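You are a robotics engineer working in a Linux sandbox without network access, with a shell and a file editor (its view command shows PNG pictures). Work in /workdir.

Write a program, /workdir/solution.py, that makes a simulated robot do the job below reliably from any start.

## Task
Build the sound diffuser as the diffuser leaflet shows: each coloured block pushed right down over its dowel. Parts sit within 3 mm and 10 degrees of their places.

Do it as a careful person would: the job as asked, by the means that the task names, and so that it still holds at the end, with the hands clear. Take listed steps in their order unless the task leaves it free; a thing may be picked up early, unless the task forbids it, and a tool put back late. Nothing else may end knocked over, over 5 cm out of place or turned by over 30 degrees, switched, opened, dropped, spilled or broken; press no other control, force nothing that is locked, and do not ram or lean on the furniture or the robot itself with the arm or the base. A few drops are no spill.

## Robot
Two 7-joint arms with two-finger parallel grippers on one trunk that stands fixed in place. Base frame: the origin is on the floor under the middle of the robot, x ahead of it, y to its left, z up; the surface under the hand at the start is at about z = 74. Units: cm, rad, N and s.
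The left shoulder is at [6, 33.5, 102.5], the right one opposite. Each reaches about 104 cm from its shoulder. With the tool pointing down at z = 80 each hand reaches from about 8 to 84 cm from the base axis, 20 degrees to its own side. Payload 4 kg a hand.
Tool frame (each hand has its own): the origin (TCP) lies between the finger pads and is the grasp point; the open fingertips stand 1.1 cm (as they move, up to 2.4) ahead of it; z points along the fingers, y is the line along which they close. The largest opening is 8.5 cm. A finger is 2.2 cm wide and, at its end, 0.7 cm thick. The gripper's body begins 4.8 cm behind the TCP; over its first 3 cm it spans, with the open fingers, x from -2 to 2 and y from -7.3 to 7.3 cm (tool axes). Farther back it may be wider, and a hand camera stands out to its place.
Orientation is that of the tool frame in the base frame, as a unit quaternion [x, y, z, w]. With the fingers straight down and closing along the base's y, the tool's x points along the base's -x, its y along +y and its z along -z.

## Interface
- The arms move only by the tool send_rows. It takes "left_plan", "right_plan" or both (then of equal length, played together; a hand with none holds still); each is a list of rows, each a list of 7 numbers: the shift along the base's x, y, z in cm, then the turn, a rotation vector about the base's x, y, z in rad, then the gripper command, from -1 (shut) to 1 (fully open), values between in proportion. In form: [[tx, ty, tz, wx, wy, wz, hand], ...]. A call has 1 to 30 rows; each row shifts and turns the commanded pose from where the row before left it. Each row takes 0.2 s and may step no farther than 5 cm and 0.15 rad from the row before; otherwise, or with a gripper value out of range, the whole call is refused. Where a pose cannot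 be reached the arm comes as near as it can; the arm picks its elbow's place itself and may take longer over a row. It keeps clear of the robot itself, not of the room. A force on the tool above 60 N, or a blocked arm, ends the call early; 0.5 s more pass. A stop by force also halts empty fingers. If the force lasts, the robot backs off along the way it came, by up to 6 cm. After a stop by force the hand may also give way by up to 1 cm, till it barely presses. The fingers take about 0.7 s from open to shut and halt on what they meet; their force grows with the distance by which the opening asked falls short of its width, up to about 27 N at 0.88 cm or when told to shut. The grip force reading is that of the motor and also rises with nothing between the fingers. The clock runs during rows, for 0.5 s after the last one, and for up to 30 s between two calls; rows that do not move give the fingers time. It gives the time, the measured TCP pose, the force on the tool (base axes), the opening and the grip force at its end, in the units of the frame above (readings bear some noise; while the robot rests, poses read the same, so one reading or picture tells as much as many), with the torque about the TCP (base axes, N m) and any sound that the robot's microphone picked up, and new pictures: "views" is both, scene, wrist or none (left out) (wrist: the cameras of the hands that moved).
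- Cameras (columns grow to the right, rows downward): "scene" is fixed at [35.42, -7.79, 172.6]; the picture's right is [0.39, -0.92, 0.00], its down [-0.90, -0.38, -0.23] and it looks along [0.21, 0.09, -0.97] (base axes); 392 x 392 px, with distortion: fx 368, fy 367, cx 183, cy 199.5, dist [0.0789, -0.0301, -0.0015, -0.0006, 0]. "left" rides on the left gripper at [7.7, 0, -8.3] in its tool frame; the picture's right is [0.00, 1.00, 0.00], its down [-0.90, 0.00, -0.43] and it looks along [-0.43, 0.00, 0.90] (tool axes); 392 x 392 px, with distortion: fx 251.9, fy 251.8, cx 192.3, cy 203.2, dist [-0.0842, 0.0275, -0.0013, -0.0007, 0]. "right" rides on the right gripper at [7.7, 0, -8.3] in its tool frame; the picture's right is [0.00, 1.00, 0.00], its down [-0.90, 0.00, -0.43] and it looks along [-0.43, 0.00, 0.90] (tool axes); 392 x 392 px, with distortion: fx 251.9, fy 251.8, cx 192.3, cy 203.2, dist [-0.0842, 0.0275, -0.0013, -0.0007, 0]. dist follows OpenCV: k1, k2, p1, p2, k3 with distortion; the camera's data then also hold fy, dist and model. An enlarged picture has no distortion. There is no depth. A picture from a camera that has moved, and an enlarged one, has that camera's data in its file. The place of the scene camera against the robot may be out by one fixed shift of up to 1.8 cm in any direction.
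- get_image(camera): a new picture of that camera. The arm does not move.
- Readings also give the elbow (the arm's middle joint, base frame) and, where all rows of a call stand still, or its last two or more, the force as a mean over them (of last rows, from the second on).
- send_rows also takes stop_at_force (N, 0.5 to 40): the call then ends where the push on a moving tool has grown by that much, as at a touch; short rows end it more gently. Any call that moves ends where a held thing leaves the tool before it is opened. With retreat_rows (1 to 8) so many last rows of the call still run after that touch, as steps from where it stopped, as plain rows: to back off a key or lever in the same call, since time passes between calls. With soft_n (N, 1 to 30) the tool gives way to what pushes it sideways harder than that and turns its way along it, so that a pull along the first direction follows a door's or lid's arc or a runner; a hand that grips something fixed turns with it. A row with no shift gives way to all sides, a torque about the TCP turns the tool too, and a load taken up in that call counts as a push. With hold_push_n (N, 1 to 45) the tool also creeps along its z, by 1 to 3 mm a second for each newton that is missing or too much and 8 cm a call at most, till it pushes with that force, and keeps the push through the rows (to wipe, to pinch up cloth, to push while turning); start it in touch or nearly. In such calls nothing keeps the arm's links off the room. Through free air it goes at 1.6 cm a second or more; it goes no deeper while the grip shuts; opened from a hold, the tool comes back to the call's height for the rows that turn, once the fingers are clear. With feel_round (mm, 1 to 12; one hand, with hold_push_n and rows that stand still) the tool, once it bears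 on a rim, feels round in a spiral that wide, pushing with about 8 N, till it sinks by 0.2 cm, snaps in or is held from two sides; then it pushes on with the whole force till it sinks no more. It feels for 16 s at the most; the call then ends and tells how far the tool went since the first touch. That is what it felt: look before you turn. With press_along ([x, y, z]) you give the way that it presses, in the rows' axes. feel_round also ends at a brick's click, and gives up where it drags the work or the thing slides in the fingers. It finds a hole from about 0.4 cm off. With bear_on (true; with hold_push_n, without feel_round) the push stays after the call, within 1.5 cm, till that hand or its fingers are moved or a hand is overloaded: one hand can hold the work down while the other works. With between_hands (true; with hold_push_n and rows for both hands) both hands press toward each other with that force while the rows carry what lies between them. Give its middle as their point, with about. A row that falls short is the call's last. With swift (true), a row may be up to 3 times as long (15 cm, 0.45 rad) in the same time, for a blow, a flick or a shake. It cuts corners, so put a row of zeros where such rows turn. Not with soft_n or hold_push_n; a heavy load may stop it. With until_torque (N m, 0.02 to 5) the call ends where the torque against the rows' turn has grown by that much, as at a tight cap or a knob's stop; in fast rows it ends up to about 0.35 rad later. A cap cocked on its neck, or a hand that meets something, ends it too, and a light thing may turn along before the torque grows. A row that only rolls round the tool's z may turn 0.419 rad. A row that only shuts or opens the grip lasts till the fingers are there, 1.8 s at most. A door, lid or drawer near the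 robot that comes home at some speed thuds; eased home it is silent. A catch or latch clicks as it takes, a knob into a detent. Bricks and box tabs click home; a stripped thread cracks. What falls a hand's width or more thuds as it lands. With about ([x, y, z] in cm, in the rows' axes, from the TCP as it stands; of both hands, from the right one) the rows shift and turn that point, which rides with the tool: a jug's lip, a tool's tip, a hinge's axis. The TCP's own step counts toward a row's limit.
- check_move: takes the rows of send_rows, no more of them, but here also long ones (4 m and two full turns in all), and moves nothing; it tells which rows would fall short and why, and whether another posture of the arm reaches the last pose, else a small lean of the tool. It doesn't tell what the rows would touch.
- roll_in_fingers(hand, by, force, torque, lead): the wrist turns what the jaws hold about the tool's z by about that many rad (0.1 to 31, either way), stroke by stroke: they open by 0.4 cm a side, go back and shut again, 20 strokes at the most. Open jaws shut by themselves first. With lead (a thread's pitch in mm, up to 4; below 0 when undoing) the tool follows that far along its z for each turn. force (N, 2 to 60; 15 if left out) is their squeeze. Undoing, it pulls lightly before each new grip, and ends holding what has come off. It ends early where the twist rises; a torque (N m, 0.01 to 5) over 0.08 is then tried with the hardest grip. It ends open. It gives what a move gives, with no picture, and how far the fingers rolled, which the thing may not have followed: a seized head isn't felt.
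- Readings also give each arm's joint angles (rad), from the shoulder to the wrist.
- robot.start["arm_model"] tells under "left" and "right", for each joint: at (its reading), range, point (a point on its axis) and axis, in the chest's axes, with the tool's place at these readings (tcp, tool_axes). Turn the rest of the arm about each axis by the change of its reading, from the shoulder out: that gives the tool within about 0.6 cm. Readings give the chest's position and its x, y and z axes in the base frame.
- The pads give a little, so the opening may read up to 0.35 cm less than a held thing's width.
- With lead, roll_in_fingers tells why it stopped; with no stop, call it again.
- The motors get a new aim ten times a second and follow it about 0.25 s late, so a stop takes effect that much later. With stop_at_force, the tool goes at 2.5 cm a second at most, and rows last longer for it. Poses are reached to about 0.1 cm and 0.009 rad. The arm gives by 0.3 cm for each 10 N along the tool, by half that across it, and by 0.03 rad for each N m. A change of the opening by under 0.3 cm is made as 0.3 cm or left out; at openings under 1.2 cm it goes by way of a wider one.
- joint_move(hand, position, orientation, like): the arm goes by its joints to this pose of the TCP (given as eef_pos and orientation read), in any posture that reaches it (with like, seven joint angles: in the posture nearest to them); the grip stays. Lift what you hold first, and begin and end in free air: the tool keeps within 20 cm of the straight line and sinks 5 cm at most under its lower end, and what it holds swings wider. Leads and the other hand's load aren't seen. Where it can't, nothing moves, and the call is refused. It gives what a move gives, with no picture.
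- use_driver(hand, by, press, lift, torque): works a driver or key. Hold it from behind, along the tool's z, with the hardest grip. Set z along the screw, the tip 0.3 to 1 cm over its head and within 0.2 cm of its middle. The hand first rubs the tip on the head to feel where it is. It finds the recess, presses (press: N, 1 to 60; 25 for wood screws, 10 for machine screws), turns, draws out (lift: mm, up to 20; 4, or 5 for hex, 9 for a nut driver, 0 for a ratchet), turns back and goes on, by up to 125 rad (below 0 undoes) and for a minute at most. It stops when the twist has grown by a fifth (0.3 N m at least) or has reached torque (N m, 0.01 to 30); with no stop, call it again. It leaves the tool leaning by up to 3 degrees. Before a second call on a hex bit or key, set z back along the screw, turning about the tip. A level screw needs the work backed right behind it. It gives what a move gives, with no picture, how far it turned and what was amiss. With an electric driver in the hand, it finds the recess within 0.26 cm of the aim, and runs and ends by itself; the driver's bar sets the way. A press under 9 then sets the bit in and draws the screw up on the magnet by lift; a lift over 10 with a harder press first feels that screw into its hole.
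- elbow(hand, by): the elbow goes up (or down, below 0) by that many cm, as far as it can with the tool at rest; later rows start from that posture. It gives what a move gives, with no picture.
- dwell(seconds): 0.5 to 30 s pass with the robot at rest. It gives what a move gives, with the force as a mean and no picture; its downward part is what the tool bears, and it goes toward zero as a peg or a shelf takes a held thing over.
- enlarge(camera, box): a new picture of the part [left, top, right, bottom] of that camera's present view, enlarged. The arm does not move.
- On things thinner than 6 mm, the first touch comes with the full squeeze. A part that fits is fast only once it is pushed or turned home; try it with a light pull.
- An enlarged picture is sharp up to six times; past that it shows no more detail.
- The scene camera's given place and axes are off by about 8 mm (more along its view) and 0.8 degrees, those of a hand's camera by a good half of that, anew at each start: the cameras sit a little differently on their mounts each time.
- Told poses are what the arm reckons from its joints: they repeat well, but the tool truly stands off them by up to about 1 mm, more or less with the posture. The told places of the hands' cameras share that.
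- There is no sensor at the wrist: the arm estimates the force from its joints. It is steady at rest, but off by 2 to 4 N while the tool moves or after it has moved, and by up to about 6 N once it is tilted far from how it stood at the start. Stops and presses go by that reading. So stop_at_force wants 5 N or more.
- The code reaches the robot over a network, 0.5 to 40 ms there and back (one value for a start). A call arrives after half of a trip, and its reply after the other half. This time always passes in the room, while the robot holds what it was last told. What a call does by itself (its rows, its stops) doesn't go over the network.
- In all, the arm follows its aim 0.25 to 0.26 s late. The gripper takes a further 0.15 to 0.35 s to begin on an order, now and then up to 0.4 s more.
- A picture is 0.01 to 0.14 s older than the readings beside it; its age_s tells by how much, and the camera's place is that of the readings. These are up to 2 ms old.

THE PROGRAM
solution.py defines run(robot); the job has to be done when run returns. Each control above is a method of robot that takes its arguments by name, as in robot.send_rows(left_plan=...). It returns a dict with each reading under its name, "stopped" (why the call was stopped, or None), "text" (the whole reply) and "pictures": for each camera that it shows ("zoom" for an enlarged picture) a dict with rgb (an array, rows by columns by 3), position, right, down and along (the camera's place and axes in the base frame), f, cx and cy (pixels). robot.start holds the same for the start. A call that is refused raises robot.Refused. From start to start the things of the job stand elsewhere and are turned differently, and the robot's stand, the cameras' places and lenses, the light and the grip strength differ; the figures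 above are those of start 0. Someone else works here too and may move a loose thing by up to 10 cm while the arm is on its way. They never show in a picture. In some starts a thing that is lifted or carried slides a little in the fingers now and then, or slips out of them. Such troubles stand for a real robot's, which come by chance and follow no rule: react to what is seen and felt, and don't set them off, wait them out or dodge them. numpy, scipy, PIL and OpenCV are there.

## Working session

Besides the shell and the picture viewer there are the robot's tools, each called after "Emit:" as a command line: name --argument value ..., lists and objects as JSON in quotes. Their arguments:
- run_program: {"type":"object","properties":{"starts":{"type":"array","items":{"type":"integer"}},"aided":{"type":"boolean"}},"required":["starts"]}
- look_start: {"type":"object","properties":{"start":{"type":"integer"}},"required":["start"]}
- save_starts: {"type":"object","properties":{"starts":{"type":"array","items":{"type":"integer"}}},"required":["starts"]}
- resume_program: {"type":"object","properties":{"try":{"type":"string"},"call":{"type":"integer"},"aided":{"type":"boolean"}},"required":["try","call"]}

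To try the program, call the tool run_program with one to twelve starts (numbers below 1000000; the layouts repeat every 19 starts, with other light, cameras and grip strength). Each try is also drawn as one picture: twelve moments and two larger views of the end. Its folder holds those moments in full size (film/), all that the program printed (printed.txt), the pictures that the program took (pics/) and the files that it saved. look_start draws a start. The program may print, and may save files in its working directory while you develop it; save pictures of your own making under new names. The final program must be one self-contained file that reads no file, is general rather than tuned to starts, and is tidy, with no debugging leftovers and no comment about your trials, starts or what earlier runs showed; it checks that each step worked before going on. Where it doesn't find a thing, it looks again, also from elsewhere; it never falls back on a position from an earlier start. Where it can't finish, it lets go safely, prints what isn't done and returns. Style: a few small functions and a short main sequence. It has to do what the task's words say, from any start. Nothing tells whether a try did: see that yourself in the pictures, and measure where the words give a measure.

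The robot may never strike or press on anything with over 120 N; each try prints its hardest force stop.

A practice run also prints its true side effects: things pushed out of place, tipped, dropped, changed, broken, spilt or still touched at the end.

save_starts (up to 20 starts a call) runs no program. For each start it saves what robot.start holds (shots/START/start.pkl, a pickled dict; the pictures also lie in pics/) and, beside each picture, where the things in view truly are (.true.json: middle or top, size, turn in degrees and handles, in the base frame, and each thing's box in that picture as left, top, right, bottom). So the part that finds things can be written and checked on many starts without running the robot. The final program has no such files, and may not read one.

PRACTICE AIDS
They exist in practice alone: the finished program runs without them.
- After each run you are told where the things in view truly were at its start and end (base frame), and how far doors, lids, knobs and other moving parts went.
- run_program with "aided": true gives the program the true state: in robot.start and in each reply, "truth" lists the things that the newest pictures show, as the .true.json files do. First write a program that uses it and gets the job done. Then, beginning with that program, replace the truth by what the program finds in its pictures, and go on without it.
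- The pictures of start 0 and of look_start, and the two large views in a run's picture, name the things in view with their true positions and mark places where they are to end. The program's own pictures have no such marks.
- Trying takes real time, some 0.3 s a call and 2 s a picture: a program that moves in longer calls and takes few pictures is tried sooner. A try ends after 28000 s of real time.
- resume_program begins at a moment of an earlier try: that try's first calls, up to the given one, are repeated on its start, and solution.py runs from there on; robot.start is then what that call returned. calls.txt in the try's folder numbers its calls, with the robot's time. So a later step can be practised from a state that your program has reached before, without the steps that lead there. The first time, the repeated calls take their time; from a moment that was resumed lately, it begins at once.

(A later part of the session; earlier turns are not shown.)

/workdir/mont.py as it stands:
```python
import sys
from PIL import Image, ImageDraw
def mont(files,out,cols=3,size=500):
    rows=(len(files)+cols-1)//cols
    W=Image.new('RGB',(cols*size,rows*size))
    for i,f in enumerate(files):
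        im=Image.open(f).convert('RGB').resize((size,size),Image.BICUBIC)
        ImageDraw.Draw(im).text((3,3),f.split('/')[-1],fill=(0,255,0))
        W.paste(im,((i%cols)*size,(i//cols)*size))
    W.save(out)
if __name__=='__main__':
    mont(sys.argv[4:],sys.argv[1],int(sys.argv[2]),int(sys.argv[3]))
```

Emit:
run_program --starts '[0]'

```text
start 0: the program ran to its end; ended at 28 s after 31 calls; force stops 0; side effects: none; picture: runs/003_start0/film.png
truly, at the start (base frame, cm): diffuser backboard middle [68.8, -2.7, 75.3], turned -95.0 degrees; yellow block middle [38.4, 12.5, 75.2], turned 23.0 degrees; yellow block middle [44.0, 4.3, 75.2], turned -120.0 degrees; yellow block middle [46.6, -12.0, 75.2], turned -88.0 degrees; yellow block middle [50.0, -33.5, 75.2], turned 76.0 degrees; red block middle [67.0, 19.4, 76.5], turned -98.0 degrees; red block middle [51.3, 2.3, 76.5], turned -17.0 degrees; red block middle [59.2, -17.5, 76.5], turned -84.0 degrees; red block middle [47.4, -24.2, 76.5], turned -83.0 degrees; teal block middle [66.7, 26.0, 77.7], turned -118.0 degrees; teal block middle [66.0, 11.2, 77.7], turned -88.0 degrees; teal block middle [67.3, -17.6, 77.7], turned -102.0 degrees; teal block middle [61.4, -30.4, 77.7], turned -87.0 degrees; white block middle [76.6, 25.9, 79.0], turned -96.0 degrees; white block middle [75.1, 10.9, 79.0], turned 2.0 degrees; white block middle [75.9, -17.5, 79.0], turned -99.0 degrees
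truly, at the end (base frame, cm): diffuser backboard middle [68.8, -2.7, 75.3], turned -95.0 degrees; yellow block middle [38.4, 12.5, 75.2], turned 23.0 degrees; yellow block middle [44.0, 4.3, 75.2], turned -120.0 degrees; yellow block middle [46.6, -12.0, 75.2], turned -88.0 degrees; yellow block middle [50.0, -33.5, 75.2], turned 76.0 degrees; red block middle [67.0, 19.4, 76.5], turned -98.0 degrees; red block middle [51.3, 2.3, 76.5], turned -17.0 degrees; red block middle [59.2, -17.5, 76.5], turned -84.0 degrees; red block middle [47.4, -24.2, 76.5], turned -83.0 degrees; teal block middle [66.7, 26.0, 77.7], turned -118.0 degrees; teal block middle [66.0, 11.2, 77.7], turned -88.0 degrees; teal block middle [67.3, -17.6, 77.7], turned -102.0 degrees; teal block middle [61.4, -30.4, 77.7], turned -87.0 degrees; white block middle [76.6, 25.9, 79.0], turned -96.0 degrees; white block middle [75.1, 10.9, 79.0], turned 2.0 degrees; white block middle [75.9, -17.5, 79.0], turned -99.0 degrees
left t 1.5 err [0.01 0.   0.07] [-0.004 -0.002 -0.002] None [-0.8, 0.1, -0.4] 8.5 [-0.531, 0.421, -0.717, 1.487, 0.276, 1.337, 2.936]
right t 3.4 err [ 0.    0.01 -0.03] [-0.004  0.006 -0.004] None [1.1, -0.3, 2.1] 8.5 [0.225, 1.094, -0.848, 0.649, 0.73, 1.588, 2.442]
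dict_keys(['stopped', 'text', 'taken', 'pictures'])
right t 4.4 err [ 0.1  -0.01  0.08] [ 0.004 -0.006  0.006] None [0.2, 1.2, 1.0] 8.5 [0.178, 1.148, -0.859, 0.806, 0.777, 1.417, 2.382]
right t 6.1 err [-0.09  0.01  0.03] [ 0.0032 -0.0031 -0.0002] None [1.4, -0.3, -0.4] 8.5 [0.192, 1.122, -0.958, 0.822, 0.834, 1.484, 3.004]
right t 8.8 err [ 0.    0.01 -0.02] [ 0.0007  0.0019 -0.0042] None [1.9, -0.1, 0.5] 8.5 [0.243, 1.073, -0.74, 0.81, 0.641, 1.433, 1.679]
right t 10.9 err [-0.04 -0.03  0.06] [-0.0023  0.0033  0.0016] None [0.2, 1.0, 1.3] 8.5 [0.209, 1.042, -0.766, 0.976, 0.949, 1.119, 2.204]
right t 13.7 err [ 2.87  0.   -0.79] [ 0.0847 -0.0978 -0.4844] None [1.3, 0.1, 0.2] 8.5 [0.098, 1.377, -1.749, 0.881, 1.599, 1.721, 3.063]
right t 15.9 err [ 0.04 -0.05  0.07] [-0.004 -0.002 -0.002] None [0.9, -0.7, -0.1] 8.5 [-0.162, 1.114, -1.63, 1.262, 1.15, 1.759, 1.986]
right t 16.6 err [-0.01  0.04 -0.02] [-0.004 -0.002 -0.002] None [0.9, -0.1, -0.3] 8.5 [-0.161, 1.115, -1.628, 1.264, 1.15, 1.758, 1.984]
right t 17.3 err [ 0.    0.03 -0.03] [ 0.006  0.002 -0.002] None [0.7, 0.1, 0.2] 8.5 [-0.166, 1.117, -1.634, 1.264, 1.147, 1.754, 1.986]
left t 19.6 err [-0.82  4.58 -1.87] [-0.0043 -0.0014  0.562 ] None [-0.6, 1.0, 0.5] 8.5 [-0.469, 1.105, -2.005, 1.351, 1.155, 2.053, 3.061]
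left t 20.9 err [-0.7   6.72  1.39] [0.656  0.1932 0.3405] None [-0.6, 2.0, -1.1] 8.5 [-0.461, 1.398, -2.428, 1.515, 1.311, 2.051, 3.06]
right t 23.7 err [-0.19  0.05 -0.15] [-0.     -0.0028 -0.3887] None [0.4, 1.0, 0.9] 8.5 [-0.094, 1.339, -2.007, 1.278, 1.459, 2.049, 3.06]
right t 25.2 err [-0.28  0.09 -0.16] [ 0.0043 -0.01   -0.3798] None [0.5, 1.1, 0.2] 4.3 [-0.099, 1.337, -2.007, 1.292, 1.457, 2.044, 3.061]
right t 25.9 err [-0.37  0.04 -0.13] [ 0.0043 -0.01   -0.3798] None [0.2, 1.1, 0.4] 4.3 [-0.101, 1.337, -2.009, 1.297, 1.456, 2.044, 3.058]
right t 27.3 err [-0.51  0.13 -0.13] [ 0.0043 -0.01   -0.3754] None [1.5, 0.6, 0.8] 0.0 [-0.099, 1.335, -2.007, 1.3, 1.452, 2.042, 3.058]
right t 28.1 err [-0.57  0.09 -0.21] [ 0.0043 -0.01   -0.367 ] None [1.9, 0.3, 0.4] 0.0 [-0.101, 1.337, -2.007, 1.304, 1.452, 2.04, 3.065]
```

```bash
cd /workdir && python3 mont.py /tmp/a.png 4 420 runs/003_start0/pics/0[0-9][1-9]*.png runs/003_start0/pics/0[1-9]0*.png; ls runs/003_start0/pics/*.png
```

```text
runs/003_start0/pics/000_left.png
runs/003_start0/pics/000_right.png
runs/003_start0/pics/000_scene.png
runs/003_start0/pics/003_right.png
runs/003_start0/pics/005_right.png
runs/003_start0/pics/006_zoom.png
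runs/003_start0/pics/007_zoom.png
runs/003_start0/pics/010_right.png
runs/003_start0/pics/012_right.png
runs/003_start0/pics/014_right.png
runs/003_start0/pics/017_right.png
runs/003_start0/pics/024_left.png
runs/003_start0/pics/026_left.png
runs/003_start0/pics/030_left.png
runs/003_start0/pics/031_right.png
runs/003_start0/pics/034_left.png
runs/003_start0/pics/035_right.png
```

View /tmp/a.png

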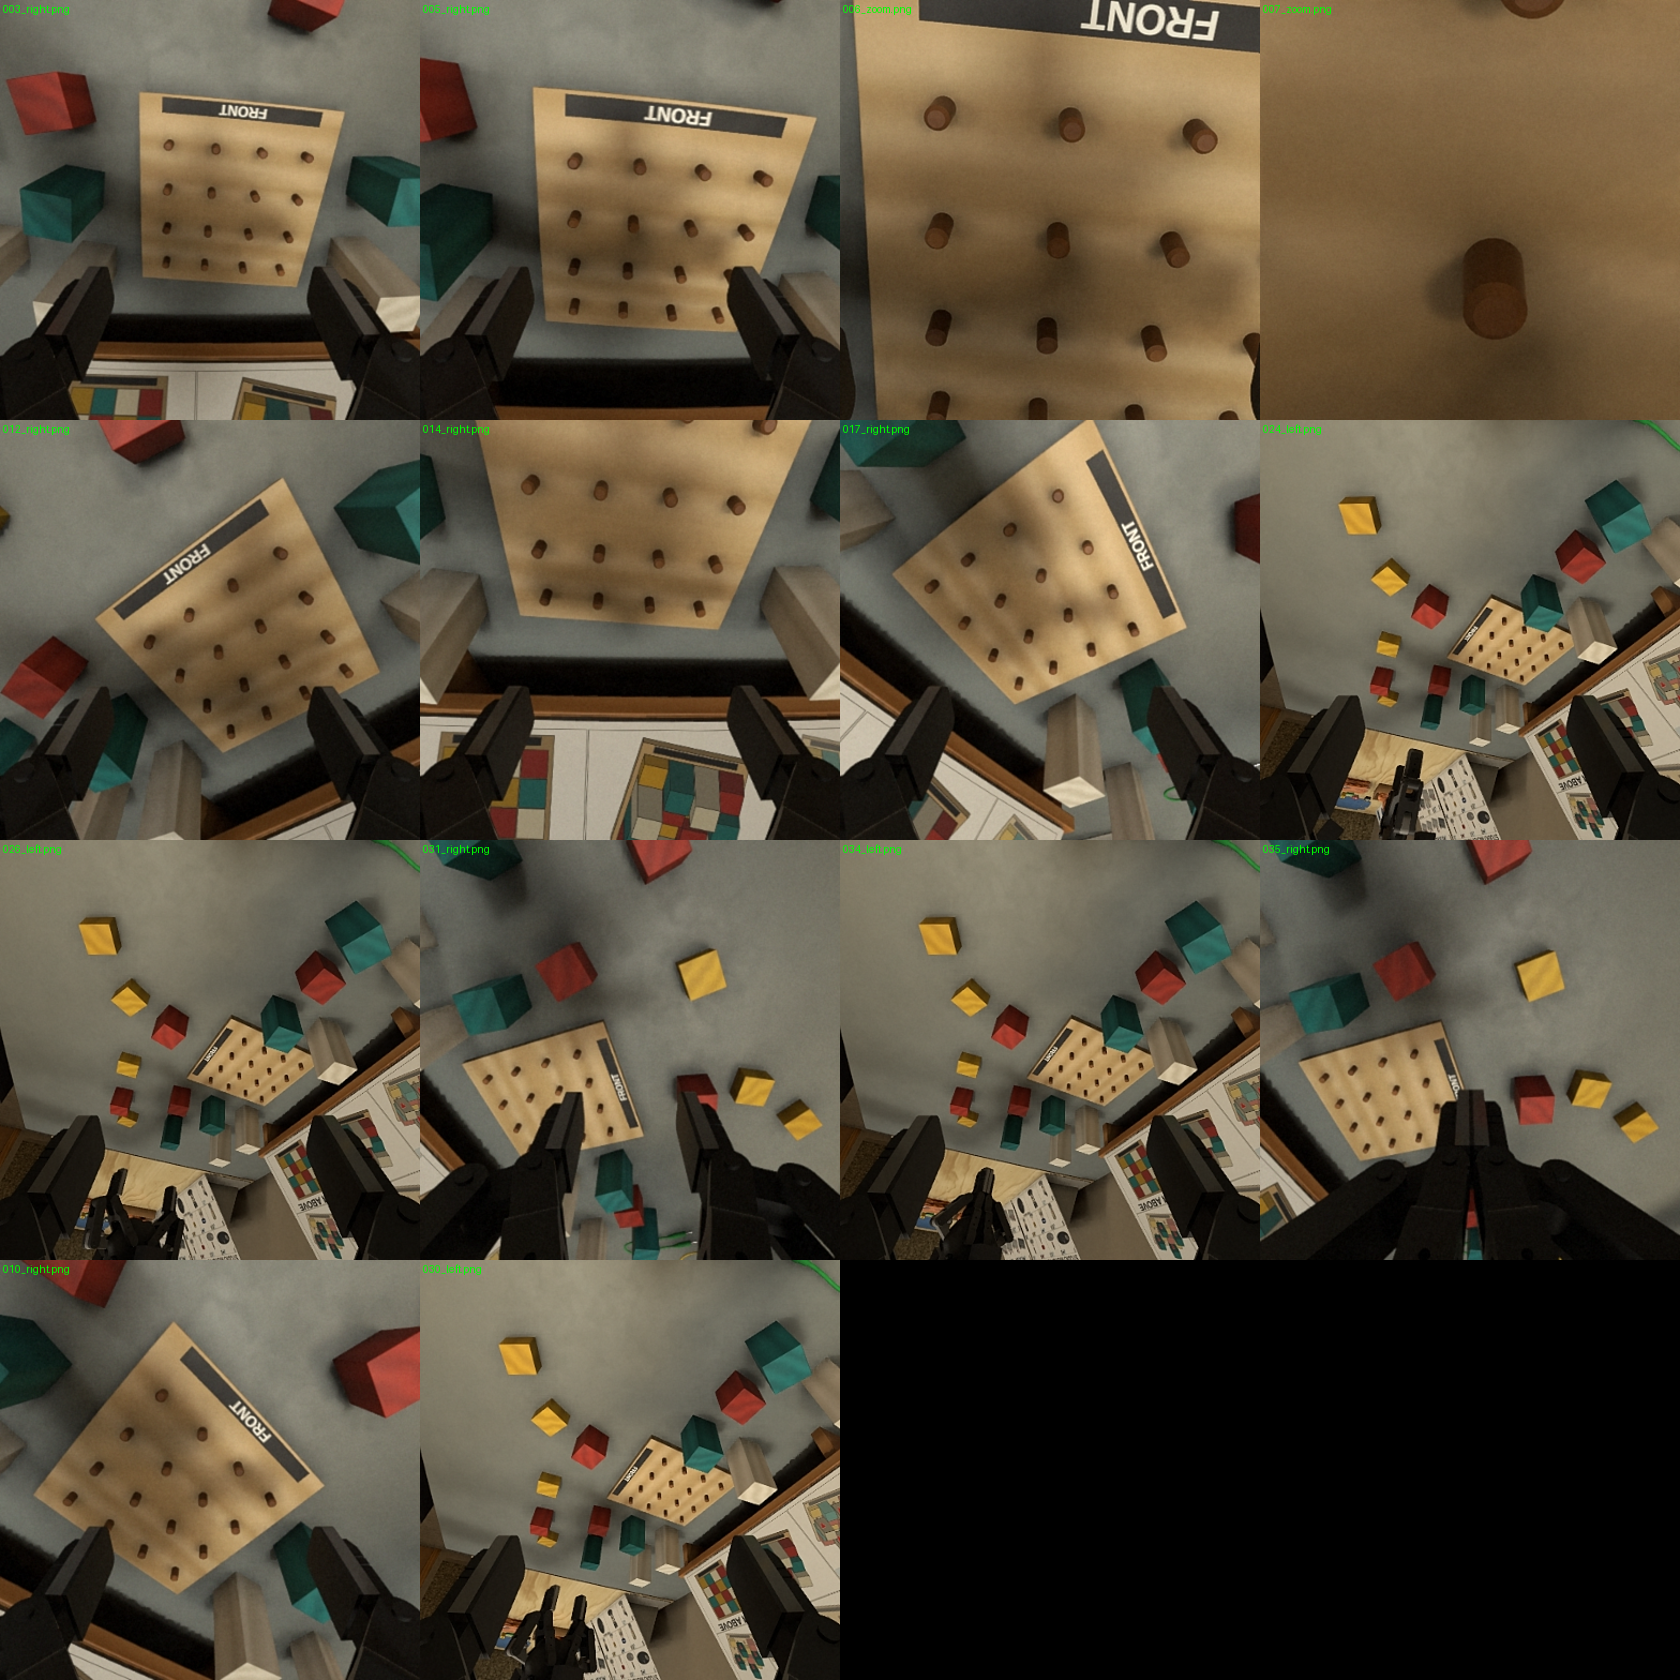

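```bash
cd /workdir && mkdir -p dev && cat > dev/geo.py <<'EOF'
import numpy as np, cv2, pickle
from scipy.spatial.transform import Rotation as Rot
from scipy.optimize import least_squares
log=pickle.load(open('/workdir/runs/003_start0/log.pkl','rb'))
def proj(pic,pos,R,P):
    q=(P-pos)@R; x=q[:,0]/q[:,2]; y=q[:,1]/q[:,2]
    k1,k2,p1,p2,k3=pic.get('dist',np.zeros(5)); r=x*x+y*y; s=1+k1*r+k2*r*r
    return np.c_[pic['f']*(x*s+2*p1*x*y+p2*(r+2*x*x))+pic['cx'],pic.get('fy',pic['f'])*(y*s+p1*(r+2*y*y)+2*p2*x*y)+pic['cy']]
def cam(pic,c):
    R=np.c_[pic['right'],pic['down'],pic['along']]
    return pic['position']+R@c[:3],R@Rot.from_rotvec(c[3:6]).as_matrix()
names='cx cy cz rx ry rz bx by bz yaw W L pitch off rad dh sw s0 s1 ch'.split()
x0=np.array([0,0,0,0,0,0,68.8,-2.7,75.2,np.radians(-95),18,19.4,4.2,.7,.4,1.4,14.4,-9.3,-7.9,0.08])
def model(x,eye):
    bx,by,bz,yaw,W,L,pitch,off,rad,dh,sw,s0,s1,ch=x[6:]
    Rb=Rot.from_euler('z',yaw).as_matrix(); o=np.array([bx,by,bz]); e=(eye-o)@Rb
    P=[];T=[]
    def line(a,b,n):
        a=np.array(a,float);b=np.array(b,float)
        for t in np.linspace(.06,.94,n): P.append(a+(b-a)*t);T.append((b-a)/np.linalg.norm(b-a))
    for (xa,xb,ya,yb) in [(-W/2,W/2,-L/2,L/2),(-sw/2,sw/2,s0,s1)]:
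        n=30 if yb>0 else 3
        line([xa,ya,0],[xb,ya,0],30);line([xa,yb,0],[xb,yb,0],30);line([xa,ya,0],[xa,yb,0],n);line([xb,ya,0],[xb,yb,0],n)
    for i in range(4):
        for j in range(4):
            c=np.array([(i-1.5)*pitch,(j-1.5)*pitch+off,0]); a=np.arctan2(e[1]-c[1],e[0]-c[0])
            for s in(-1,1):
                for z in(.3,.6): P.append(c+[rad*np.cos(a+s*np.pi/2),rad*np.sin(a+s*np.pi/2),z*dh]);T.append([0,0,1])
            for b in (-.6,0,.6):
                P.append(c+[rad*np.cos(a+b),rad*np.sin(a+b),0]);T.append([-np.sin(a+b),np.cos(a+b),0])
                P.append(c+[-(rad-ch)*np.cos(a+b),-(rad-ch)*np.sin(a+b),dh]);T.append([-np.sin(a+b),np.cos(a+b),0])
    return np.array(P)@Rb.T+o,np.array(T)@Rb.T
def measure(pic,uv,nn,K):
    img=pic['rgb'].astype(np.float32); s=np.arange(-K-1,K+1.01,.5)
    g=(uv[:,None]+s[None,:,None]*nn[:,None]).astype(np.float32)
    pr=cv2.remap(img,g[...,0],g[...,1],cv2.INTER_CUBIC,borderMode=cv2.BORDER_REPLICATE)
    d=np.linalg.norm(pr[:,2:]-pr[:,:-2],axis=2); s=s[1:-1]
    k=np.clip((d*np.exp(-.5*(s/K)**2)).argmax(1),1,len(s)-2); i=np.arange(len(k))
    a,b,c=d[i,k-1],d[i,k],d[i,k+1]
    o=s[k]+.5*np.clip(.5*(a-c)/np.minimum(a-2*b+c,-1e-3),-1,1)
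    ok=(b>8)&(uv>3).all(1)&(uv<388).all(1)&(pr.max(2).min(1)>25)
    return o,ok
pics=[l[3] for l in log if l[0].startswith('cal')]
x=x0.copy()
for it,K in enumerate([10,8,6,4,3,2,2,2]):
    obs=[]
    for pic in pics:
        pos,R=cam(pic,x); P,T=model(x,pos); uv=proj(pic,pos,R,P); t=proj(pic,pos,R,P+.01*T)-uv; t/=np.linalg.norm(t,axis=1)[:,None]; nn=np.c_[-t[:,1],t[:,0]]
        o,ok=measure(pic,uv,nn,K); obs.append((uv+o[:,None]*nn,nn,ok))
    free=list(range(10)) if it<3 else [i for i in range(19) if i not in(10,)]
    def res(y,per=False):
        z=x.copy(); z[free]=y; out=[]
        for pic,(q,nn,ok) in zip(pics,obs):
            pos,R=cam(pic,z); P,_=model(z,pos); out.append(((proj(pic,pos,R,P)-q)*nn).sum(1)[ok])
        return out if per else np.concatenate(out)
    r=least_squares(res,x[free],loss='cauchy',f_scale=K/5,max_nfev=8); x[free]=r.x
    print(K,[round(float(np.median(abs(a))),2) for a in res(r.x,True)])
print({n:round(float(v),4) for n,v in zip(names,x)})
ims=[]
for pic in pics:
    pos,R=cam(pic,x); P,T=model(x,pos); uv=proj(pic,pos,R,P)
    im=cv2.resize(pic['rgb'],None,fx=2,fy=2,interpolation=cv2.INTER_CUBIC)
    for u in uv: cv2.circle(im,tuple(np.round((u+.5)*2-.5).astype(int).tolist()),1,(0,255,0),-1)
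    ims.append(im)
cv2.imwrite('/tmp/a.png',np.hstack([ims[1],ims[3]])[...,::-1])
for l in log[:9]:
    r=l[2]; h=l[1]; Rt=Rot.from_quat(r[h+'_orientation']).as_matrix(); pic=l[3]
    print(l[0],np.round((pic['position']-r[h+'_eef_pos'])@Rt,3),np.round(Rt.T@pic['right'],4),np.round(Rt.T@pic['along'],4),pic['f'],pic['cx'],pic['cy'])
EOF
time python3 dev/geo.py
```

```text
10 [1.04, 2.24, 0.54, 0.72, 0.22, 0.81]
8 [1.07, 2.19, 0.42, 0.72, 0.22, 0.6]
6 [1.08, 2.18, 0.38, 0.68, 0.24, 0.59]
4 [0.93, 1.31, 0.28, 0.59, 0.18, 0.51]
3 [1.2, 1.43, 0.15, 0.31, 0.19, 0.31]
2 [1.25, 1.38, 0.09, 0.23, 0.19, 0.23]
2 [1.03, 1.4, 0.1, 0.2, 0.19, 0.22]
2 [1.02, 1.36, 0.1, 0.2, 0.19, 0.22]
{'cx': -0.1921, 'cy': -0.1315, 'cz': 0.2835, 'rx': -0.0131, 'ry': -0.002, 'rz': 0.0051, 'bx': 69.0112, 'by': -2.9295, 'bz': 75.2303, 'yaw': -1.6608, 'W': 18.0, 'L': 19.2095, 'pitch': 4.1666, 'off': 0.5972, 'rad': 0.3964, 'dh': 1.3762, 'sw': 14.0528, 's0': -9.6027, 's1': -8.3167, 'ch': 0.08}
cal0 [ 7.56  -0.114 -8.384] [0.0014 1.     0.0013] [-4.299e-01 -6.000e-04  9.028e-01] 251.9 192.3 203.2
cal1 [ 7.62  -0.061 -8.406] [0.     1.     0.0034] [-0.4308 -0.003   0.9024] 251.9 192.3 203.2
z1 [ 7.62  -0.061 -8.406] [0.     1.     0.0033] [-0.4308 -0.0029  0.9024] 507.4 189.9 212.7
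z2 [ 7.62  -0.071 -8.406] [-1.0e-04  1.0e+00  3.3e-03] [-0.4308 -0.0029  0.9024] 1404.7 180.6 241.8
cal2 [ 7.668 -0.111 -8.394] [0.0018 1.0001 0.0027] [-0.4271 -0.0017  0.9042] 251.9 192.3 203.2
cal3 [ 7.549  0.025 -8.376] [6.0e-04 1.0e+00 3.6e-03] [-0.4315 -0.003   0.9021] 251.9 192.3 203.2
cal4 [ 7.556 -0.056 -8.323] [0.0026 1.     0.0026] [-0.4302 -0.0011  0.9027] 251.9 192.3 203.2
cal5 [ 7.67 -0.11 -8.4 ] [7.0e-04 1.0e+00 2.4e-03] [-0.428  -0.0018  0.9038] 251.9 192.3 203.2
side [ 7.635 -0.038 -8.342] [9.000e-04 9.999e-01 1.300e-03] [-4.313e-01 -8.000e-04  9.022e-01] 251.9 192.3 203.2
real	0m6.977s
user	0m10.726s
sys	0m0.128s
```

View /tmp/a.png

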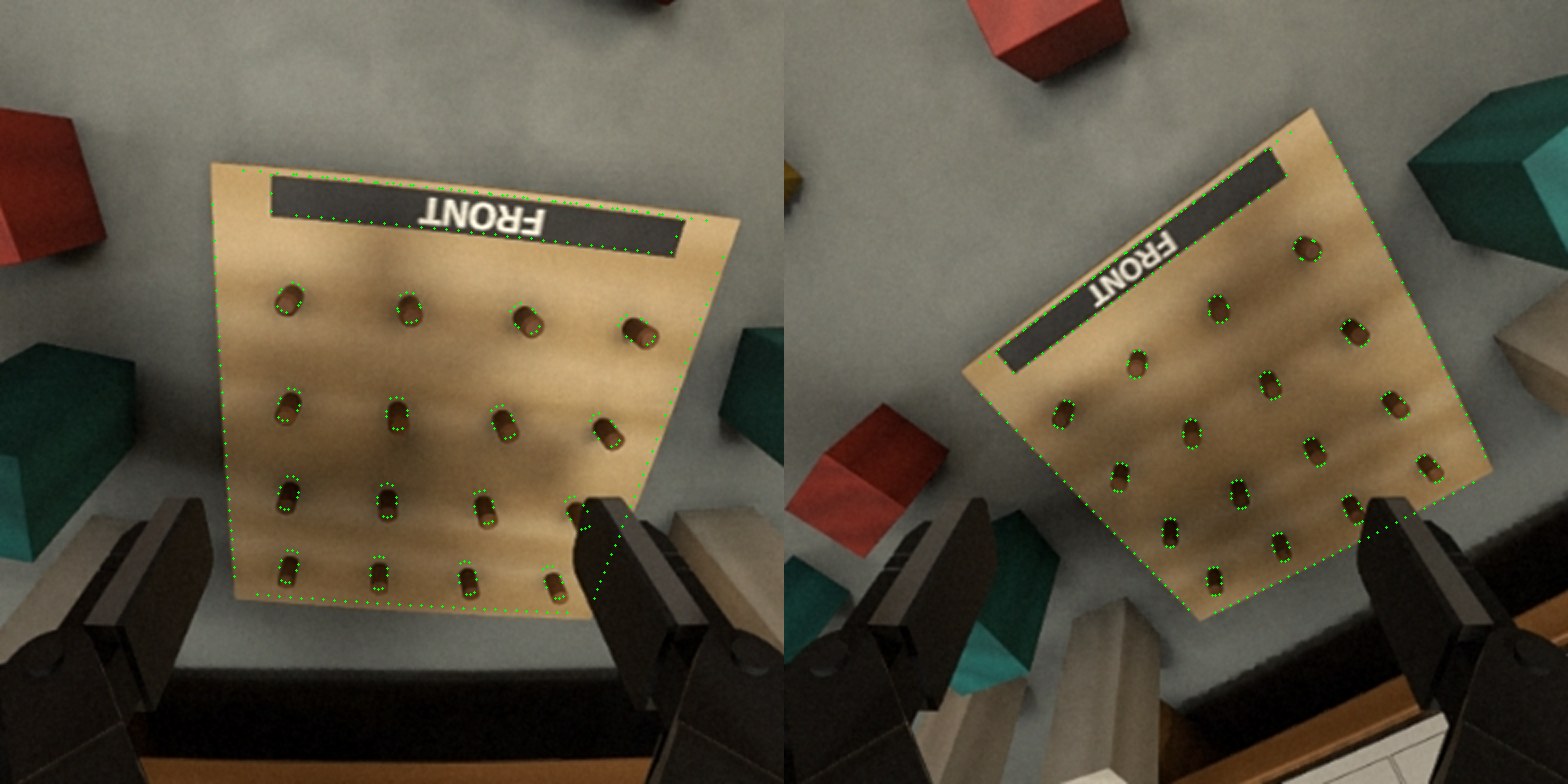

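```bash
cd /workdir && python3 - <<'EOF'
src=open('dev/geo.py').read().split("pics=[l[3]")[0]
exec(src)
pics=[l[3] for l in log if l[0].startswith('cal') or l[0]=='z1']
x=x0.copy(); x[16:19]=[14.1,-9.4,-8.05]
cs=np.tile([-0.19,-0.13,.28,-.013,-.002,.005],(len(pics),1))
for it,K in enumerate([6,4,3,2,1.5,1.5,1.5,1.5,1.5]):
    obs=[]
    for pic,c in zip(pics,cs):
        pos,R=cam(pic,c); P,T=model(x,pos); uv=proj(pic,pos,R,P); t=proj(pic,pos,R,P+.01*T)-uv; t/=np.linalg.norm(t,axis=1)[:,None]; nn=np.c_[-t[:,1],t[:,0]]
        o,ok=measure(pic,uv,nn,K)
        if it<4: ok[:30]=False; ok[120:186]=False
        obs.append((uv+o[:,None]*nn,nn,ok))
    free=[] if it<3 else list(range(11,19))
    def res(y,per=False):
        z=x.copy(); z[free]=y[:len(free)]; out=[]
        for pic,c,(q,nn,ok) in zip(pics,y[len(free):].reshape(-1,6),obs):
            pos,R=cam(pic,c); P,_=model(z,pos); out.append(((proj(pic,pos,R,P)-q)*nn).sum(1)[ok])
        return out if per else np.concatenate(out)
    r=least_squares(res,np.r_[x[free],cs.ravel()],loss='cauchy',f_scale=K/5,max_nfev=6); x[free]=r.x[:len(free)]; cs=r.x[len(free):].reshape(-1,6)
    print(K,[round(float(np.median(abs(a))),2) for a in res(r.x,True)])
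print({n:round(float(v),4) for n,v in zip(names,x)})
np.set_printoptions(suppress=True,precision=4)
print(cs)
EOF
cat runs/003_start0/calls.txt | head -12; cat runs/003_start0/pics/005_right.json
```

```text
6 [1.87, 1.33, 1.28, 0.39, 0.26, 0.95, 0.44]
4 [0.63, 0.43, 0.75, 0.3, 0.22, 0.37, 0.31]
3 [0.27, 0.29, 0.37, 0.31, 0.21, 0.38, 0.33]
2 [0.2, 0.19, 0.45, 0.18, 0.15, 0.33, 0.2]
1.5 [0.24, 0.29, 0.39, 0.25, 0.19, 0.2, 0.21]
1.5 [0.12, 0.15, 0.17, 0.12, 0.11, 0.16, 0.13]
1.5 [0.1, 0.13, 0.12, 0.09, 0.08, 0.1, 0.09]
1.5 [0.09, 0.12, 0.11, 0.08, 0.08, 0.1, 0.08]
1.5 [0.1, 0.12, 0.12, 0.08, 0.08, 0.09, 0.09]
{'cx': 0.0, 'cy': 0.0, 'cz': 0.0, 'rx': 0.0, 'ry': 0.0, 'rz': 0.0, 'bx': 68.8, 'by': -2.7, 'bz': 75.2, 'yaw': -1.6581, 'W': 18.0, 'L': 19.409, 'pitch': 4.1701, 'off': 0.7208, 'rad': 0.396, 'dh': 1.3819, 'sw': 14.0522, 's0': -9.4719, 's1': -8.1798, 'ch': 0.08}
[[-0.0005 -0.2412  0.2724 -0.0063  0.0016  0.0031]
 [-0.055  -0.2168  0.4884 -0.0045  0.0003  0.0033]
 [-0.0671 -0.2315  0.4801 -0.0042 -0.0002  0.0029]
 [-0.001  -0.0149  0.3192 -0.0103 -0.001   0.0016]
 [-0.1571 -0.155   0.2593 -0.0065  0.0008  0.0053]
 [ 0.005  -0.0514  0.2573 -0.0052  0.0015 -0.0008]
 [ 0.0327  0.0341  0.2886 -0.0121 -0.0032  0.0019]]
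1 1.5 s send_rows
2 3.4 s send_rows
3 3.5 s get_image
4 4.4 s send_rows
5 4.4 s get_image
6 4.4 s enlarge
7 4.4 s enlarge
8 6.1 s send_rows
9 6.1 s get_image
10 8.8 s send_rows
11 8.9 s get_image
12 10.9 s send_rows
{"position": [58.43, -5.15, 93.44], "right": [-0.006, 1.0, 0.0006], "down": [0.8998, 0.0052, 0.4362], "along": [0.4362, 0.0032, -0.8998], "f": 251.9, "cx": 192.3, "cy": 203.2, "fy": 251.8, "dist": [-0.0842, 0.0275, -0.0013, -0.0007, 0], "model": "radial", "age_s": 0.126}
```

```bash
cd /workdir && cat > dev/base.py <<'EOF'
import numpy as np, pickle
from scipy.spatial.transform import Rotation as Rot
np.set_printoptions(suppress=True,precision=4,linewidth=200)
DOWN=np.diag([-1.,1,-1])
def ori(yaw,tilt=0):
    return Rot.from_euler('z',yaw,degrees=True).as_matrix()@Rot.from_euler('y',-tilt,degrees=True).as_matrix()@DOWN
class B:
    def __init__(s,robot):
        s.robot=robot; s.r=robot.start; s.grip={'left':1,'right':1}; s.log=[]
        s.cmd={h:s.pose(h) for h in s.grip}
    def pose(s,h): return np.array(s.r[h+'_eef_pos']),Rot.from_quat(s.r[h+'_orientation']).as_matrix()
    def go(s,h,p,R,g=None,step=4,still=0,tag='',**kw):
        if g is not None: s.grip[h]=g
        p=np.array(p,float)
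        p0,R0=s.cmd[h]; d=p-p0; w=Rot.from_matrix(R@R0.T).as_rotvec()
        n=int(max(1,np.ceil(np.linalg.norm(d)/step),np.ceil(np.linalg.norm(w)/0.13)))
        r=s.robot.send_rows(**{h+'_plan':[[*(d/n),*(w/n),s.grip[h]]]*n+[[0]*6+[s.grip[h]]]*still},**kw); s.r=r
        p1,R1=s.pose(h); s.cmd[h]=(p,R) if not r['stopped'] else (p1,R1)
        print(tag,h,'t',r['time_s'],'at',p1,'err',np.round(p1-p,2),np.round(Rot.from_matrix(R1@R.T).as_rotvec(),3),r['stopped'],r[h+'_force'],r[h+'_opening'],r[h+'_grasp_force'],r.get('sound',''))
        return r
    def shot(s,h,name,box=None):
        r=s.robot.get_image(camera=h) if box is None else s.robot.enlarge(camera=h,box=box)
        s.log.append((name,h,{k:v for k,v in s.r.items() if k not in('pictures',)},list(r['pictures'].values())[0],r.get('truth')))
        return r
    def save(s): pickle.dump(s.log,open('log.pkl','wb'))
EOF
cat dev/base.py > solution.py; cat >> solution.py <<'EOF'
def run(robot):
    b=B(robot); go=b.go; h='right'
    go('left',[50,40,103],ori(0))
    go(h,[46.6,-12,88],ori(2),g=.5); b.shot(h,'pre')
    go(h,[46.6,-12,76.9],ori(2),step=2,still=1)
    r=go(h,[46.6,-12,76.9],ori(2),g=-1); print(r['text'])
    go(h,[46.6,-12,92],ori(2),still=2); b.shot(h,'held')
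    a=np.radians(-95); Rb=np.array([[np.cos(a),-np.sin(a)],[np.sin(a),np.cos(a)]])
    d=np.array([68.8,-2.7])+Rb@[1.5*4.175,-1.5*4.175+.7]
    R=ori(-5)
    go(h,[*d,90],R); go(h,[*d,80.2],R); b.shot(h,'hover0')
    b.r=robot.dwell(seconds=1); print(b.r['text']); b.shot(h,'hover1')
    for ax in (0,1):
      for off in [0,.1,.2,.3,.45,-.1,-.2,-.3,-.45]:
        q=d.copy(); q[ax]+=off
        go(h,[*q,80.2],R,still=1,tag='   up')
        r=go(h,[*q,77.7],R,step=.3,stop_at_force=8,tag=f'ax{ax} off{off}')
        if off==0 and ax==0: print(r['text']); b.shot(h,'down')
        print('       ',[(t['name'],t['centre'],t['yaw'],t['tilt']) for t in r['truth'] if 'board' in t['name'] or (t['name'].startswith('yellow') and t['centre'][0]>55)])
        p=b.pose(h)[0]
        go(h,[p[0],p[1],80.4],R,tag='   lift')
    go(h,[*d,95],R)
    z=np.array([0,.75,.66]); z/=np.linalg.norm(z); y=np.array([1.,0,0]); x=np.cross(y,z)
    go(h,[50,-25,108],R)
    for sg in (1,-1):
      try:
        b.r=robot.joint_move(hand=h,position=[45,-22,115],orientation=Rot.from_matrix(np.c_[x*sg,y*sg,z]).as_quat().tolist()); print(b.r['text'])
        r=b.shot('scene','under'); pic=r['pictures']['scene']
        q=np.array([45,-22,115])+z*2-pic['position']; u=pic['f']*(q@pic['right'])/(q@pic['along'])+pic['cx']; v=pic['f']*(q@pic['down'])/(q@pic['along'])+pic['cy']
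        b.shot('scene','underz',[int(u-33),int(v-33),int(u+33),int(v+33)])
        break
      except robot.Refused as e: print(e)
    b.save()
EOF
```

```text
(no output)
```

Emit:
run_program --starts '[0]' --aided true

```text
start 0: the program ran to its end; ended at 73 s after 71 calls; force stops 0; side effects: none; picture: runs/004_start0/film.png
truly, at the start (base frame, cm): diffuser backboard middle [68.8, -2.7, 75.3], turned -95.0 degrees; yellow block middle [38.4, 12.5, 75.2], turned 23.0 degrees; yellow block middle [44.0, 4.3, 75.2], turned -120.0 degrees; yellow block middle [46.6, -12.0, 75.2], turned -88.0 degrees; yellow block middle [50.0, -33.5, 75.2], turned 76.0 degrees; red block middle [67.0, 19.4, 76.5], turned -98.0 degrees; red block middle [51.3, 2.3, 76.5], turned -17.0 degrees; red block middle [59.2, -17.5, 76.5], turned -84.0 degrees; red block middle [47.4, -24.2, 76.5], turned -83.0 degrees; teal block middle [66.7, 26.0, 77.7], turned -118.0 degrees; teal block middle [66.0, 11.2, 77.7], turned -88.0 degrees; teal block middle [67.3, -17.6, 77.7], turned -102.0 degrees; teal block middle [61.4, -30.4, 77.7], turned -87.0 degrees; white block middle [76.6, 25.9, 79.0], turned -96.0 degrees; white block middle [75.1, 10.9, 79.0], turned 2.0 degrees; white block middle [75.9, -17.5, 79.0], turned -99.0 degrees
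truly, at the end (base frame, cm): diffuser backboard middle [68.7, -2.7, 75.3], turned -95.0 degrees; yellow block middle [38.4, 12.5, 75.2], turned 23.0 degrees; yellow block middle [44.0, 4.3, 75.2], turned -120.0 degrees; yellow block middle [62.7, -8.4, 76.4], turned -93.0 degrees; yellow block middle [50.0, -33.5, 75.2], turned 76.0 degrees; red block middle [67.0, 19.4, 76.5], turned -98.0 degrees; red block middle [51.3, 2.3, 76.5], turned -17.0 degrees; red block middle [59.2, -17.5, 76.5], turned -84.0 degrees; red block middle [47.4, -24.2, 76.5], turned -83.0 degrees; teal block middle [66.7, 26.0, 77.7], turned -118.0 degrees; teal block middle [66.0, 11.2, 77.7], turned -88.0 degrees; teal block middle [67.3, -17.6, 77.7], turned -102.0 degrees; teal block middle [61.4, -30.4, 77.7], turned -87.0 degrees; white block middle [76.6, 25.9, 79.0], turned -96.0 degrees; white block middle [75.1, 10.9, 79.0], turned 2.0 degrees; white block middle [75.9, -17.5, 79.0], turned -99.0 degrees
r along as the tool got [1.0, -0.5, 1.7] 0.0 21.1 
        [('diffuser backboard', [68.7, -2.7, 75.3], -95.0, 0), ('yellow block', [62.7, -8.4, 76.4], -93.0, 0)]
   lift right t 61.2 at [62.69 -8.57 80.43] err [-0.03 -0.05  0.03] [-0.004  0.    -0.003] None [0.3, 0.1, 1.2] 0.0 22.0 
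   up right t 62.1 at [62.65 -8.71 80.19] err [-0.06 -0.06 -0.01] [-0.004  0.    -0.003] None [0.8, 0.7, 0.6] 0.0 22.0 
ax1 off-0.2 right t 63.5 at [62.67 -8.69 80.03] err [-0.04 -0.04  2.33] [-0.004  0.    -0.003] stopped in row 4 (right hand): the force on the tool changed by as much as was asked; the commanded pose now lies on the row's line, as far along as the tool got [0.4, -0.2, 0.4] 0.0 21.1 
        [('diffuser backboard', [68.7, -2.7, 75.3], -95.0, 0), ('yellow block', [62.7, -8.4, 76.4], -93.0, 0)]
   lift right t 64.2 at [62.69 -8.68 80.37] err [ 0.02  0.01 -0.03] [-0.004  0.    -0.003] None [1.2, 0.2, 0.1] 0.0 21.7 
   up right t 65.1 at [62.67 -8.68 80.15] err [-0.04  0.07 -0.05] [-0.004  0.    -0.003] None [1.2, -0.2, -0.9] 0.0 21.7 
ax1 off-0.3 right t 66.4 at [62.69 -8.68 80.03] err [-0.02  0.07  2.33] [-0.004  0.    -0.003] stopped in row 4 (right hand): the force on the tool changed by as much as was asked; the commanded pose now lies on the row's line, as far along as the tool got [0.9, 0.8, 0.1] 0.0 22.1 
        [('diffuser backboard', [68.7, -2.7, 75.3], -95.0, 0), ('yellow block', [62.7, -8.4, 76.4], -93.0, 0)]
   lift right t 67.1 at [62.72 -8.72 80.38] err [ 0.03 -0.04 -0.02] [0.004 0.004 0.007] None [1.3, -0.6, 0.5] 0.0 21.2 
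   up right t 68.0 at [62.74 -8.96 80.17] err [ 0.03 -0.06 -0.03] [0.004 0.004 0.007] None [0.5, 0.9, -0.1] 0.0 21.9 
ax1 off-0.45 right t 69.3 at [62.77 -8.94 80.02] err [ 0.06 -0.04  2.32] [0.004 0.004 0.007] stopped in row 4 (right hand): the force on the tool changed by as much as was asked; the commanded pose now lies on the row's line, as far along as the tool got [0.9, 0.5, -0.7] 0.0 21.6 
        [('diffuser backboard', [68.7, -2.7, 75.3], -95.0, 0), ('yellow block', [62.7, -8.4, 76.4], -93.0, 0)]
   lift right t 70.0 at [62.71 -8.93 80.38] err [-0.06  0.01 -0.02] [-0.006  0.    -0.003] None [1.2, -0.1, 0.4] 0.0 21.3 
 right t 71.5 at [62.71 -8.42 95.05] err [-0.    0.03  0.05] [-0.002 -0.004 -0.003] None [1.8, 0.9, 0.4] 0.0 21.5 
 right t 73.4 at [ 49.92 -24.98 107.99] err [-0.08  0.02 -0.01] [ 0.002 -0.008 -0.001] None [1.5, -0.3, -0.4] 0.0 21.3 
it found no way there; nothing moved
it found no way there; nothing moved
```

```bash
cd /workdir; d=$(ls -d runs/* | tail -1); grep -v -e '^left_' -e chest -e '   up' -e '   lift' $d/printed.txt | cut -c1-260; python3 mont.py /tmp/a.png 4 420 $(ls $d/pics/*.png | tail -n +4)
```

```text
 left t 1.7 at [ 49.92  40.   103.  ] err [-0.08  0.    0.  ] [-0.004 -0.002 -0.002] None [-0.6, -0.2, 0.2] 8.5 0.0 
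 right t 3.5 at [ 46.57 -12.06  87.92] err [-0.03 -0.06 -0.08] [-0.004  0.002 -0.005] None [0.8, -0.3, 2.2] 6.44 0.1 
 right t 5.4 at [ 46.55 -12.03  76.82] err [-0.05 -0.03 -0.08] [-0.002 -0.     0.003] None [1.1, -1.1, 0.8] 6.44 0.0 
 right t 7.2 at [ 46.57 -12.02  76.83] err [-0.03 -0.02 -0.07] [-0.002 -0.     0.003] None [1.0, -1.0, 0.8] 3.99 26.6 
time_s: 7.2
right_eef_pos: [46.57, -12.02, 76.83]
right_orientation: [-0.019, 1.0, -0.001, 0.0]
right_force: [1.0, -1.0, 0.8]
right_mean force: [1.02, -1.04, 0.75]
right_ft_torque: [0.15, 0.13, 0.0]
right_opening: 3.99
right_grasp_force: 26.6
right_joint angles: [-0.016, 0.911, -0.798, 1.794, 0.873, 0.833, 1.958]
right_elbow: [39.01, -34.21, 128.59]
right joints allow a turn about the tool's z of: [6.283, -1.396]
 right t 8.9 at [ 46.53 -11.99  91.95] err [-0.07  0.01 -0.05] [-0.002 -0.     0.003] None [0.8, 0.4, -0.1] 3.99 26.3 
 right t 10.6 at [62.66 -8.46 89.91] err [-0.05 -0.01 -0.09] [-0.004  0.002 -0.001] None [0.9, 0.3, -0.2] 3.99 26.8 
 right t 11.7 at [62.62 -8.43 80.19] err [-0.09  0.02 -0.01] [-0.004  0.002 -0.001] None [0.3, -0.7, -0.9] 3.99 26.6 
time_s: 13.2
right_eef_pos: [62.66, -8.45, 80.15]
right_orientation: [0.044, 0.999, -0.002, -0.001]
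right_force: [1.4, 0.2, -0.6]
right_mean force: [1.4, 0.24, -0.57]
right_ft_torque: [-0.06, 0.11, 0.14]
right_opening: 3.99
right_grasp_force: 27.1
right_joint angles: [0.08, 1.105, -0.803, 1.105, 0.757, 1.213, 2.215]
right_elbow: [43.31, -30.7, 121.83]
ax0 off0 right t 16.7 at [62.66 -8.46 78.15] err [-0.05 -0.01  0.45] [-0.004  0.002 -0.001] stopped in row 9 (right hand): the force on the tool changed by as much as was asked; the commanded pose now lies on the row's line, as far along as the tool got [0.7, 
time_s: 16.7
right_eef_pos: [62.66, -8.46, 78.15]
right_orientation: [0.044, 0.999, -0.002, -0.001]
right_force: [0.7, -0.8, 0.6]
right_ft_torque: [-0.04, 0.01, 0.02]
right_opening: 3.99
right_grasp_force: 27.2
right_joint angles: [0.077, 1.136, -0.81, 1.117, 0.791, 1.185, 2.196]
right_elbow: [43.89, -30.8, 120.61]
right joints allow a turn about the tool's z of: [6.109, -0.873]
stopped in row 9 (right hand): the force on the tool changed by as much as was asked; the commanded pose now lies on the row's line, as far along as the tool got
        [('diffuser backboard', [68.8, -2.7, 75.3], -95.0, 0), ('yellow block', [62.7, -8.4, 76.5], -95.0, 1)]
ax0 off0.1 right t 20.1 at [62.72 -8.4  79.39] err [-0.09  0.05  1.69] [-0.    -0.004 -0.001] stopped in row 6 (right hand): the force on the tool changed by as much as was asked; the commanded pose now lies on the row's line, as far along as the tool got [0.7
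        [('diffuser backboard', [68.7, -2.7, 75.3], -95.0, 0), ('yellow block', [62.8, -8.4, 77.7], -95.0, 1)]
ax0 off0.2 right t 23.4 at [63.03 -8.52 79.53] err [ 0.12 -0.07  1.83] [0.002 0.006 0.001] stopped in row 6 (right hand): the force on the tool changed by as much as was asked; the commanded pose now lies on the row's line, as far along as the tool got [1.1, 0
        [('diffuser backboard', [68.7, -2.7, 75.3], -95.0, 0), ('yellow block', [63.1, -8.5, 77.8], -95.0, 1)]
ax0 off0.3 right t 26.7 at [62.99 -8.42 79.53] err [-0.02  0.03  1.83] [ 0.004 -0.004 -0.001] stopped in row 6 (right hand): the force on the tool changed by as much as was asked; the commanded pose now lies on the row's line, as far along as the tool got [1.0
        [('diffuser backboard', [68.7, -2.7, 75.3], -95.0, 0), ('yellow block', [63.0, -8.4, 77.9], -95.0, 1)]
ax0 off0.45 right t 29.9 at [63.16 -8.48 79.52] err [-0.   -0.03  1.82] [-0.008  0.    -0.001] stopped in row 6 (right hand): the force on the tool changed by as much as was asked; the commanded pose now lies on the row's line, as far along as the tool got [0.
        [('diffuser backboard', [68.7, -2.7, 75.3], -95.0, 0), ('yellow block', [63.2, -8.5, 77.9], -95.0, 1)]
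ax0 off-0.1 right t 34.3 at [62.63 -8.43 78.16] err [0.02 0.02 0.46] [ 0.006 -0.002 -0.001] stopped in row 9 (right hand): the force on the tool changed by as much as was asked; the commanded pose now lies on the row's line, as far along as the tool got [0.1, 
        [('diffuser backboard', [68.7, -2.7, 75.3], -95.0, 0), ('yellow block', [62.7, -8.4, 76.5], -95.0, 1)]
ax0 off-0.2 right t 36.8 at [62.6  -8.48 80.02] err [ 0.09 -0.03  2.32] [ 0.002  0.008 -0.001] stopped in row 5 (right hand): the force on the tool changed by as much as was asked; the commanded pose now lies on the row's line, as far along as the tool got [0.
        [('diffuser backboard', [68.7, -2.7, 75.3], -95.0, 0), ('yellow block', [62.7, -8.4, 76.4], -93.0, 0)]
ax0 off-0.3 right t 39.8 at [62.41 -8.35 80.04] err [-0.    0.1   2.34] [-0.002 -0.006 -0.001] stopped in row 4 (right hand): the force on the tool changed by as much as was asked; the commanded pose now lies on the row's line, as far along as the tool got [2.
        [('diffuser backboard', [68.7, -2.7, 75.3], -95.0, 0), ('yellow block', [62.7, -8.4, 76.4], -93.0, 0)]
ax0 off-0.45 right t 42.7 at [62.2  -8.52 80.04] err [-0.06 -0.07  2.34] [ 0.006 -0.    -0.001] stopped in row 4 (right hand): the force on the tool changed by as much as was asked; the commanded pose now lies on the row's line, as far along as the tool got [0
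        [('diffuser backboard', [68.7, -2.7, 75.3], -95.0, 0), ('yellow block', [62.7, -8.4, 76.4], -93.0, 0)]
ax1 off0 right t 45.7 at [62.75 -8.44 80.02] err [0.04 0.01 2.32] [-0.006  0.004 -0.001] stopped in row 4 (right hand): the force on the tool changed by as much as was asked; the commanded pose now lies on the row's line, as far along as the tool got [1.4, 0.2
        [('diffuser backboard', [68.7, -2.7, 75.3], -95.0, 0), ('yellow block', [62.7, -8.4, 76.4], -93.0, 0)]
ax1 off0.1 right t 48.5 at [62.7  -8.35 80.03] err [-0.01  0.    2.33] [-0.002 -0.006 -0.001] stopped in row 4 (right hand): the force on the tool changed by as much as was asked; the commanded pose now lies on the row's line, as far along as the tool got [1.3
        [('diffuser backboard', [68.7, -2.7, 75.3], -95.0, 0), ('yellow block', [62.7, -8.4, 76.4], -93.0, 0)]
ax1 off0.2 right t 51.5 at [62.66 -8.18 80.04] err [-0.05  0.07  2.34] [ 0.006 -0.    -0.001] stopped in row 4 (right hand): the force on the tool changed by as much as was asked; the commanded pose now lies on the row's line, as far along as the tool got [1.1
        [('diffuser backboard', [68.7, -2.7, 75.3], -95.0, 0), ('yellow block', [62.7, -8.4, 76.4], -93.0, 0)]
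ax1 off0.3 right t 54.5 at [62.75 -8.16 80.02] err [ 0.04 -0.01  2.32] [-0.006  0.004 -0.001] stopped in row 4 (right hand): the force on the tool changed by as much as was asked; the commanded pose now lies on the row's line, as far along as the tool got [0.4
        [('diffuser backboard', [68.7, -2.7, 75.3], -95.0, 0), ('yellow block', [62.7, -8.4, 76.4], -93.0, 0)]
ax1 off0.45 right t 57.3 at [62.73 -8.06 80.04] err [ 0.02 -0.06  2.34] [ 0.004 -0.002  0.007] stopped in row 4 (right hand): the force on the tool changed by as much as was asked; the commanded pose now lies on the row's line, as far along as the tool got [1.
        [('diffuser backboard', [68.7, -2.7, 75.3], -95.0, 0), ('yellow block', [62.7, -8.4, 76.4], -93.0, 0)]
ax1 off-0.1 right t 60.3 at [62.72 -8.52 80.02] err [0.01 0.03 2.32] [ 0.004 -0.    -0.001] stopped in row 4 (right hand): the force on the tool changed by as much as was asked; the commanded pose now lies on the row's line, as far along as the tool got [1.0, 
        [('diffuser backboard', [68.7, -2.7, 75.3], -95.0, 0), ('yellow block', [62.7, -8.4, 76.4], -93.0, 0)]
ax1 off-0.2 right t 63.5 at [62.67 -8.69 80.03] err [-0.04 -0.04  2.33] [-0.004  0.    -0.003] stopped in row 4 (right hand): the force on the tool changed by as much as was asked; the commanded pose now lies on the row's line, as far along as the tool got [0.
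        [('diffuser backboard', [68.7, -2.7, 75.3], -95.0, 0), ('yellow block', [62.7, -8.4, 76.4], -93.0, 0)]
ax1 off-0.3 right t 66.4 at [62.69 -8.68 80.03] err [-0.02  0.07  2.33] [-0.004  0.    -0.003] stopped in row 4 (right hand): the force on the tool changed by as much as was asked; the commanded pose now lies on the row's line, as far along as the tool got [0.
        [('diffuser backboard', [68.7, -2.7, 75.3], -95.0, 0), ('yellow block', [62.7, -8.4, 76.4], -93.0, 0)]
ax1 off-0.45 right t 69.3 at [62.77 -8.94 80.02] err [ 0.06 -0.04  2.32] [0.004 0.004 0.007] stopped in row 4 (right hand): the force on the tool changed by as much as was asked; the commanded pose now lies on the row's line, as far along as the tool got [0.9,
        [('diffuser backboard', [68.7, -2.7, 75.3], -95.0, 0), ('yellow block', [62.7, -8.4, 76.4], -93.0, 0)]
 right t 71.5 at [62.71 -8.42 95.05] err [-0.    0.03  0.05] [-0.002 -0.004 -0.003] None [1.8, 0.9, 0.4] 0.0 21.5 
 right t 73.4 at [ 49.92 -24.98 107.99] err [-0.08  0.02 -0.01] [ 0.002 -0.008 -0.001] None [1.5, -0.3, -0.4] 0.0 21.3 
it found no way there; nothing moved
it found no way there; nothing moved
```

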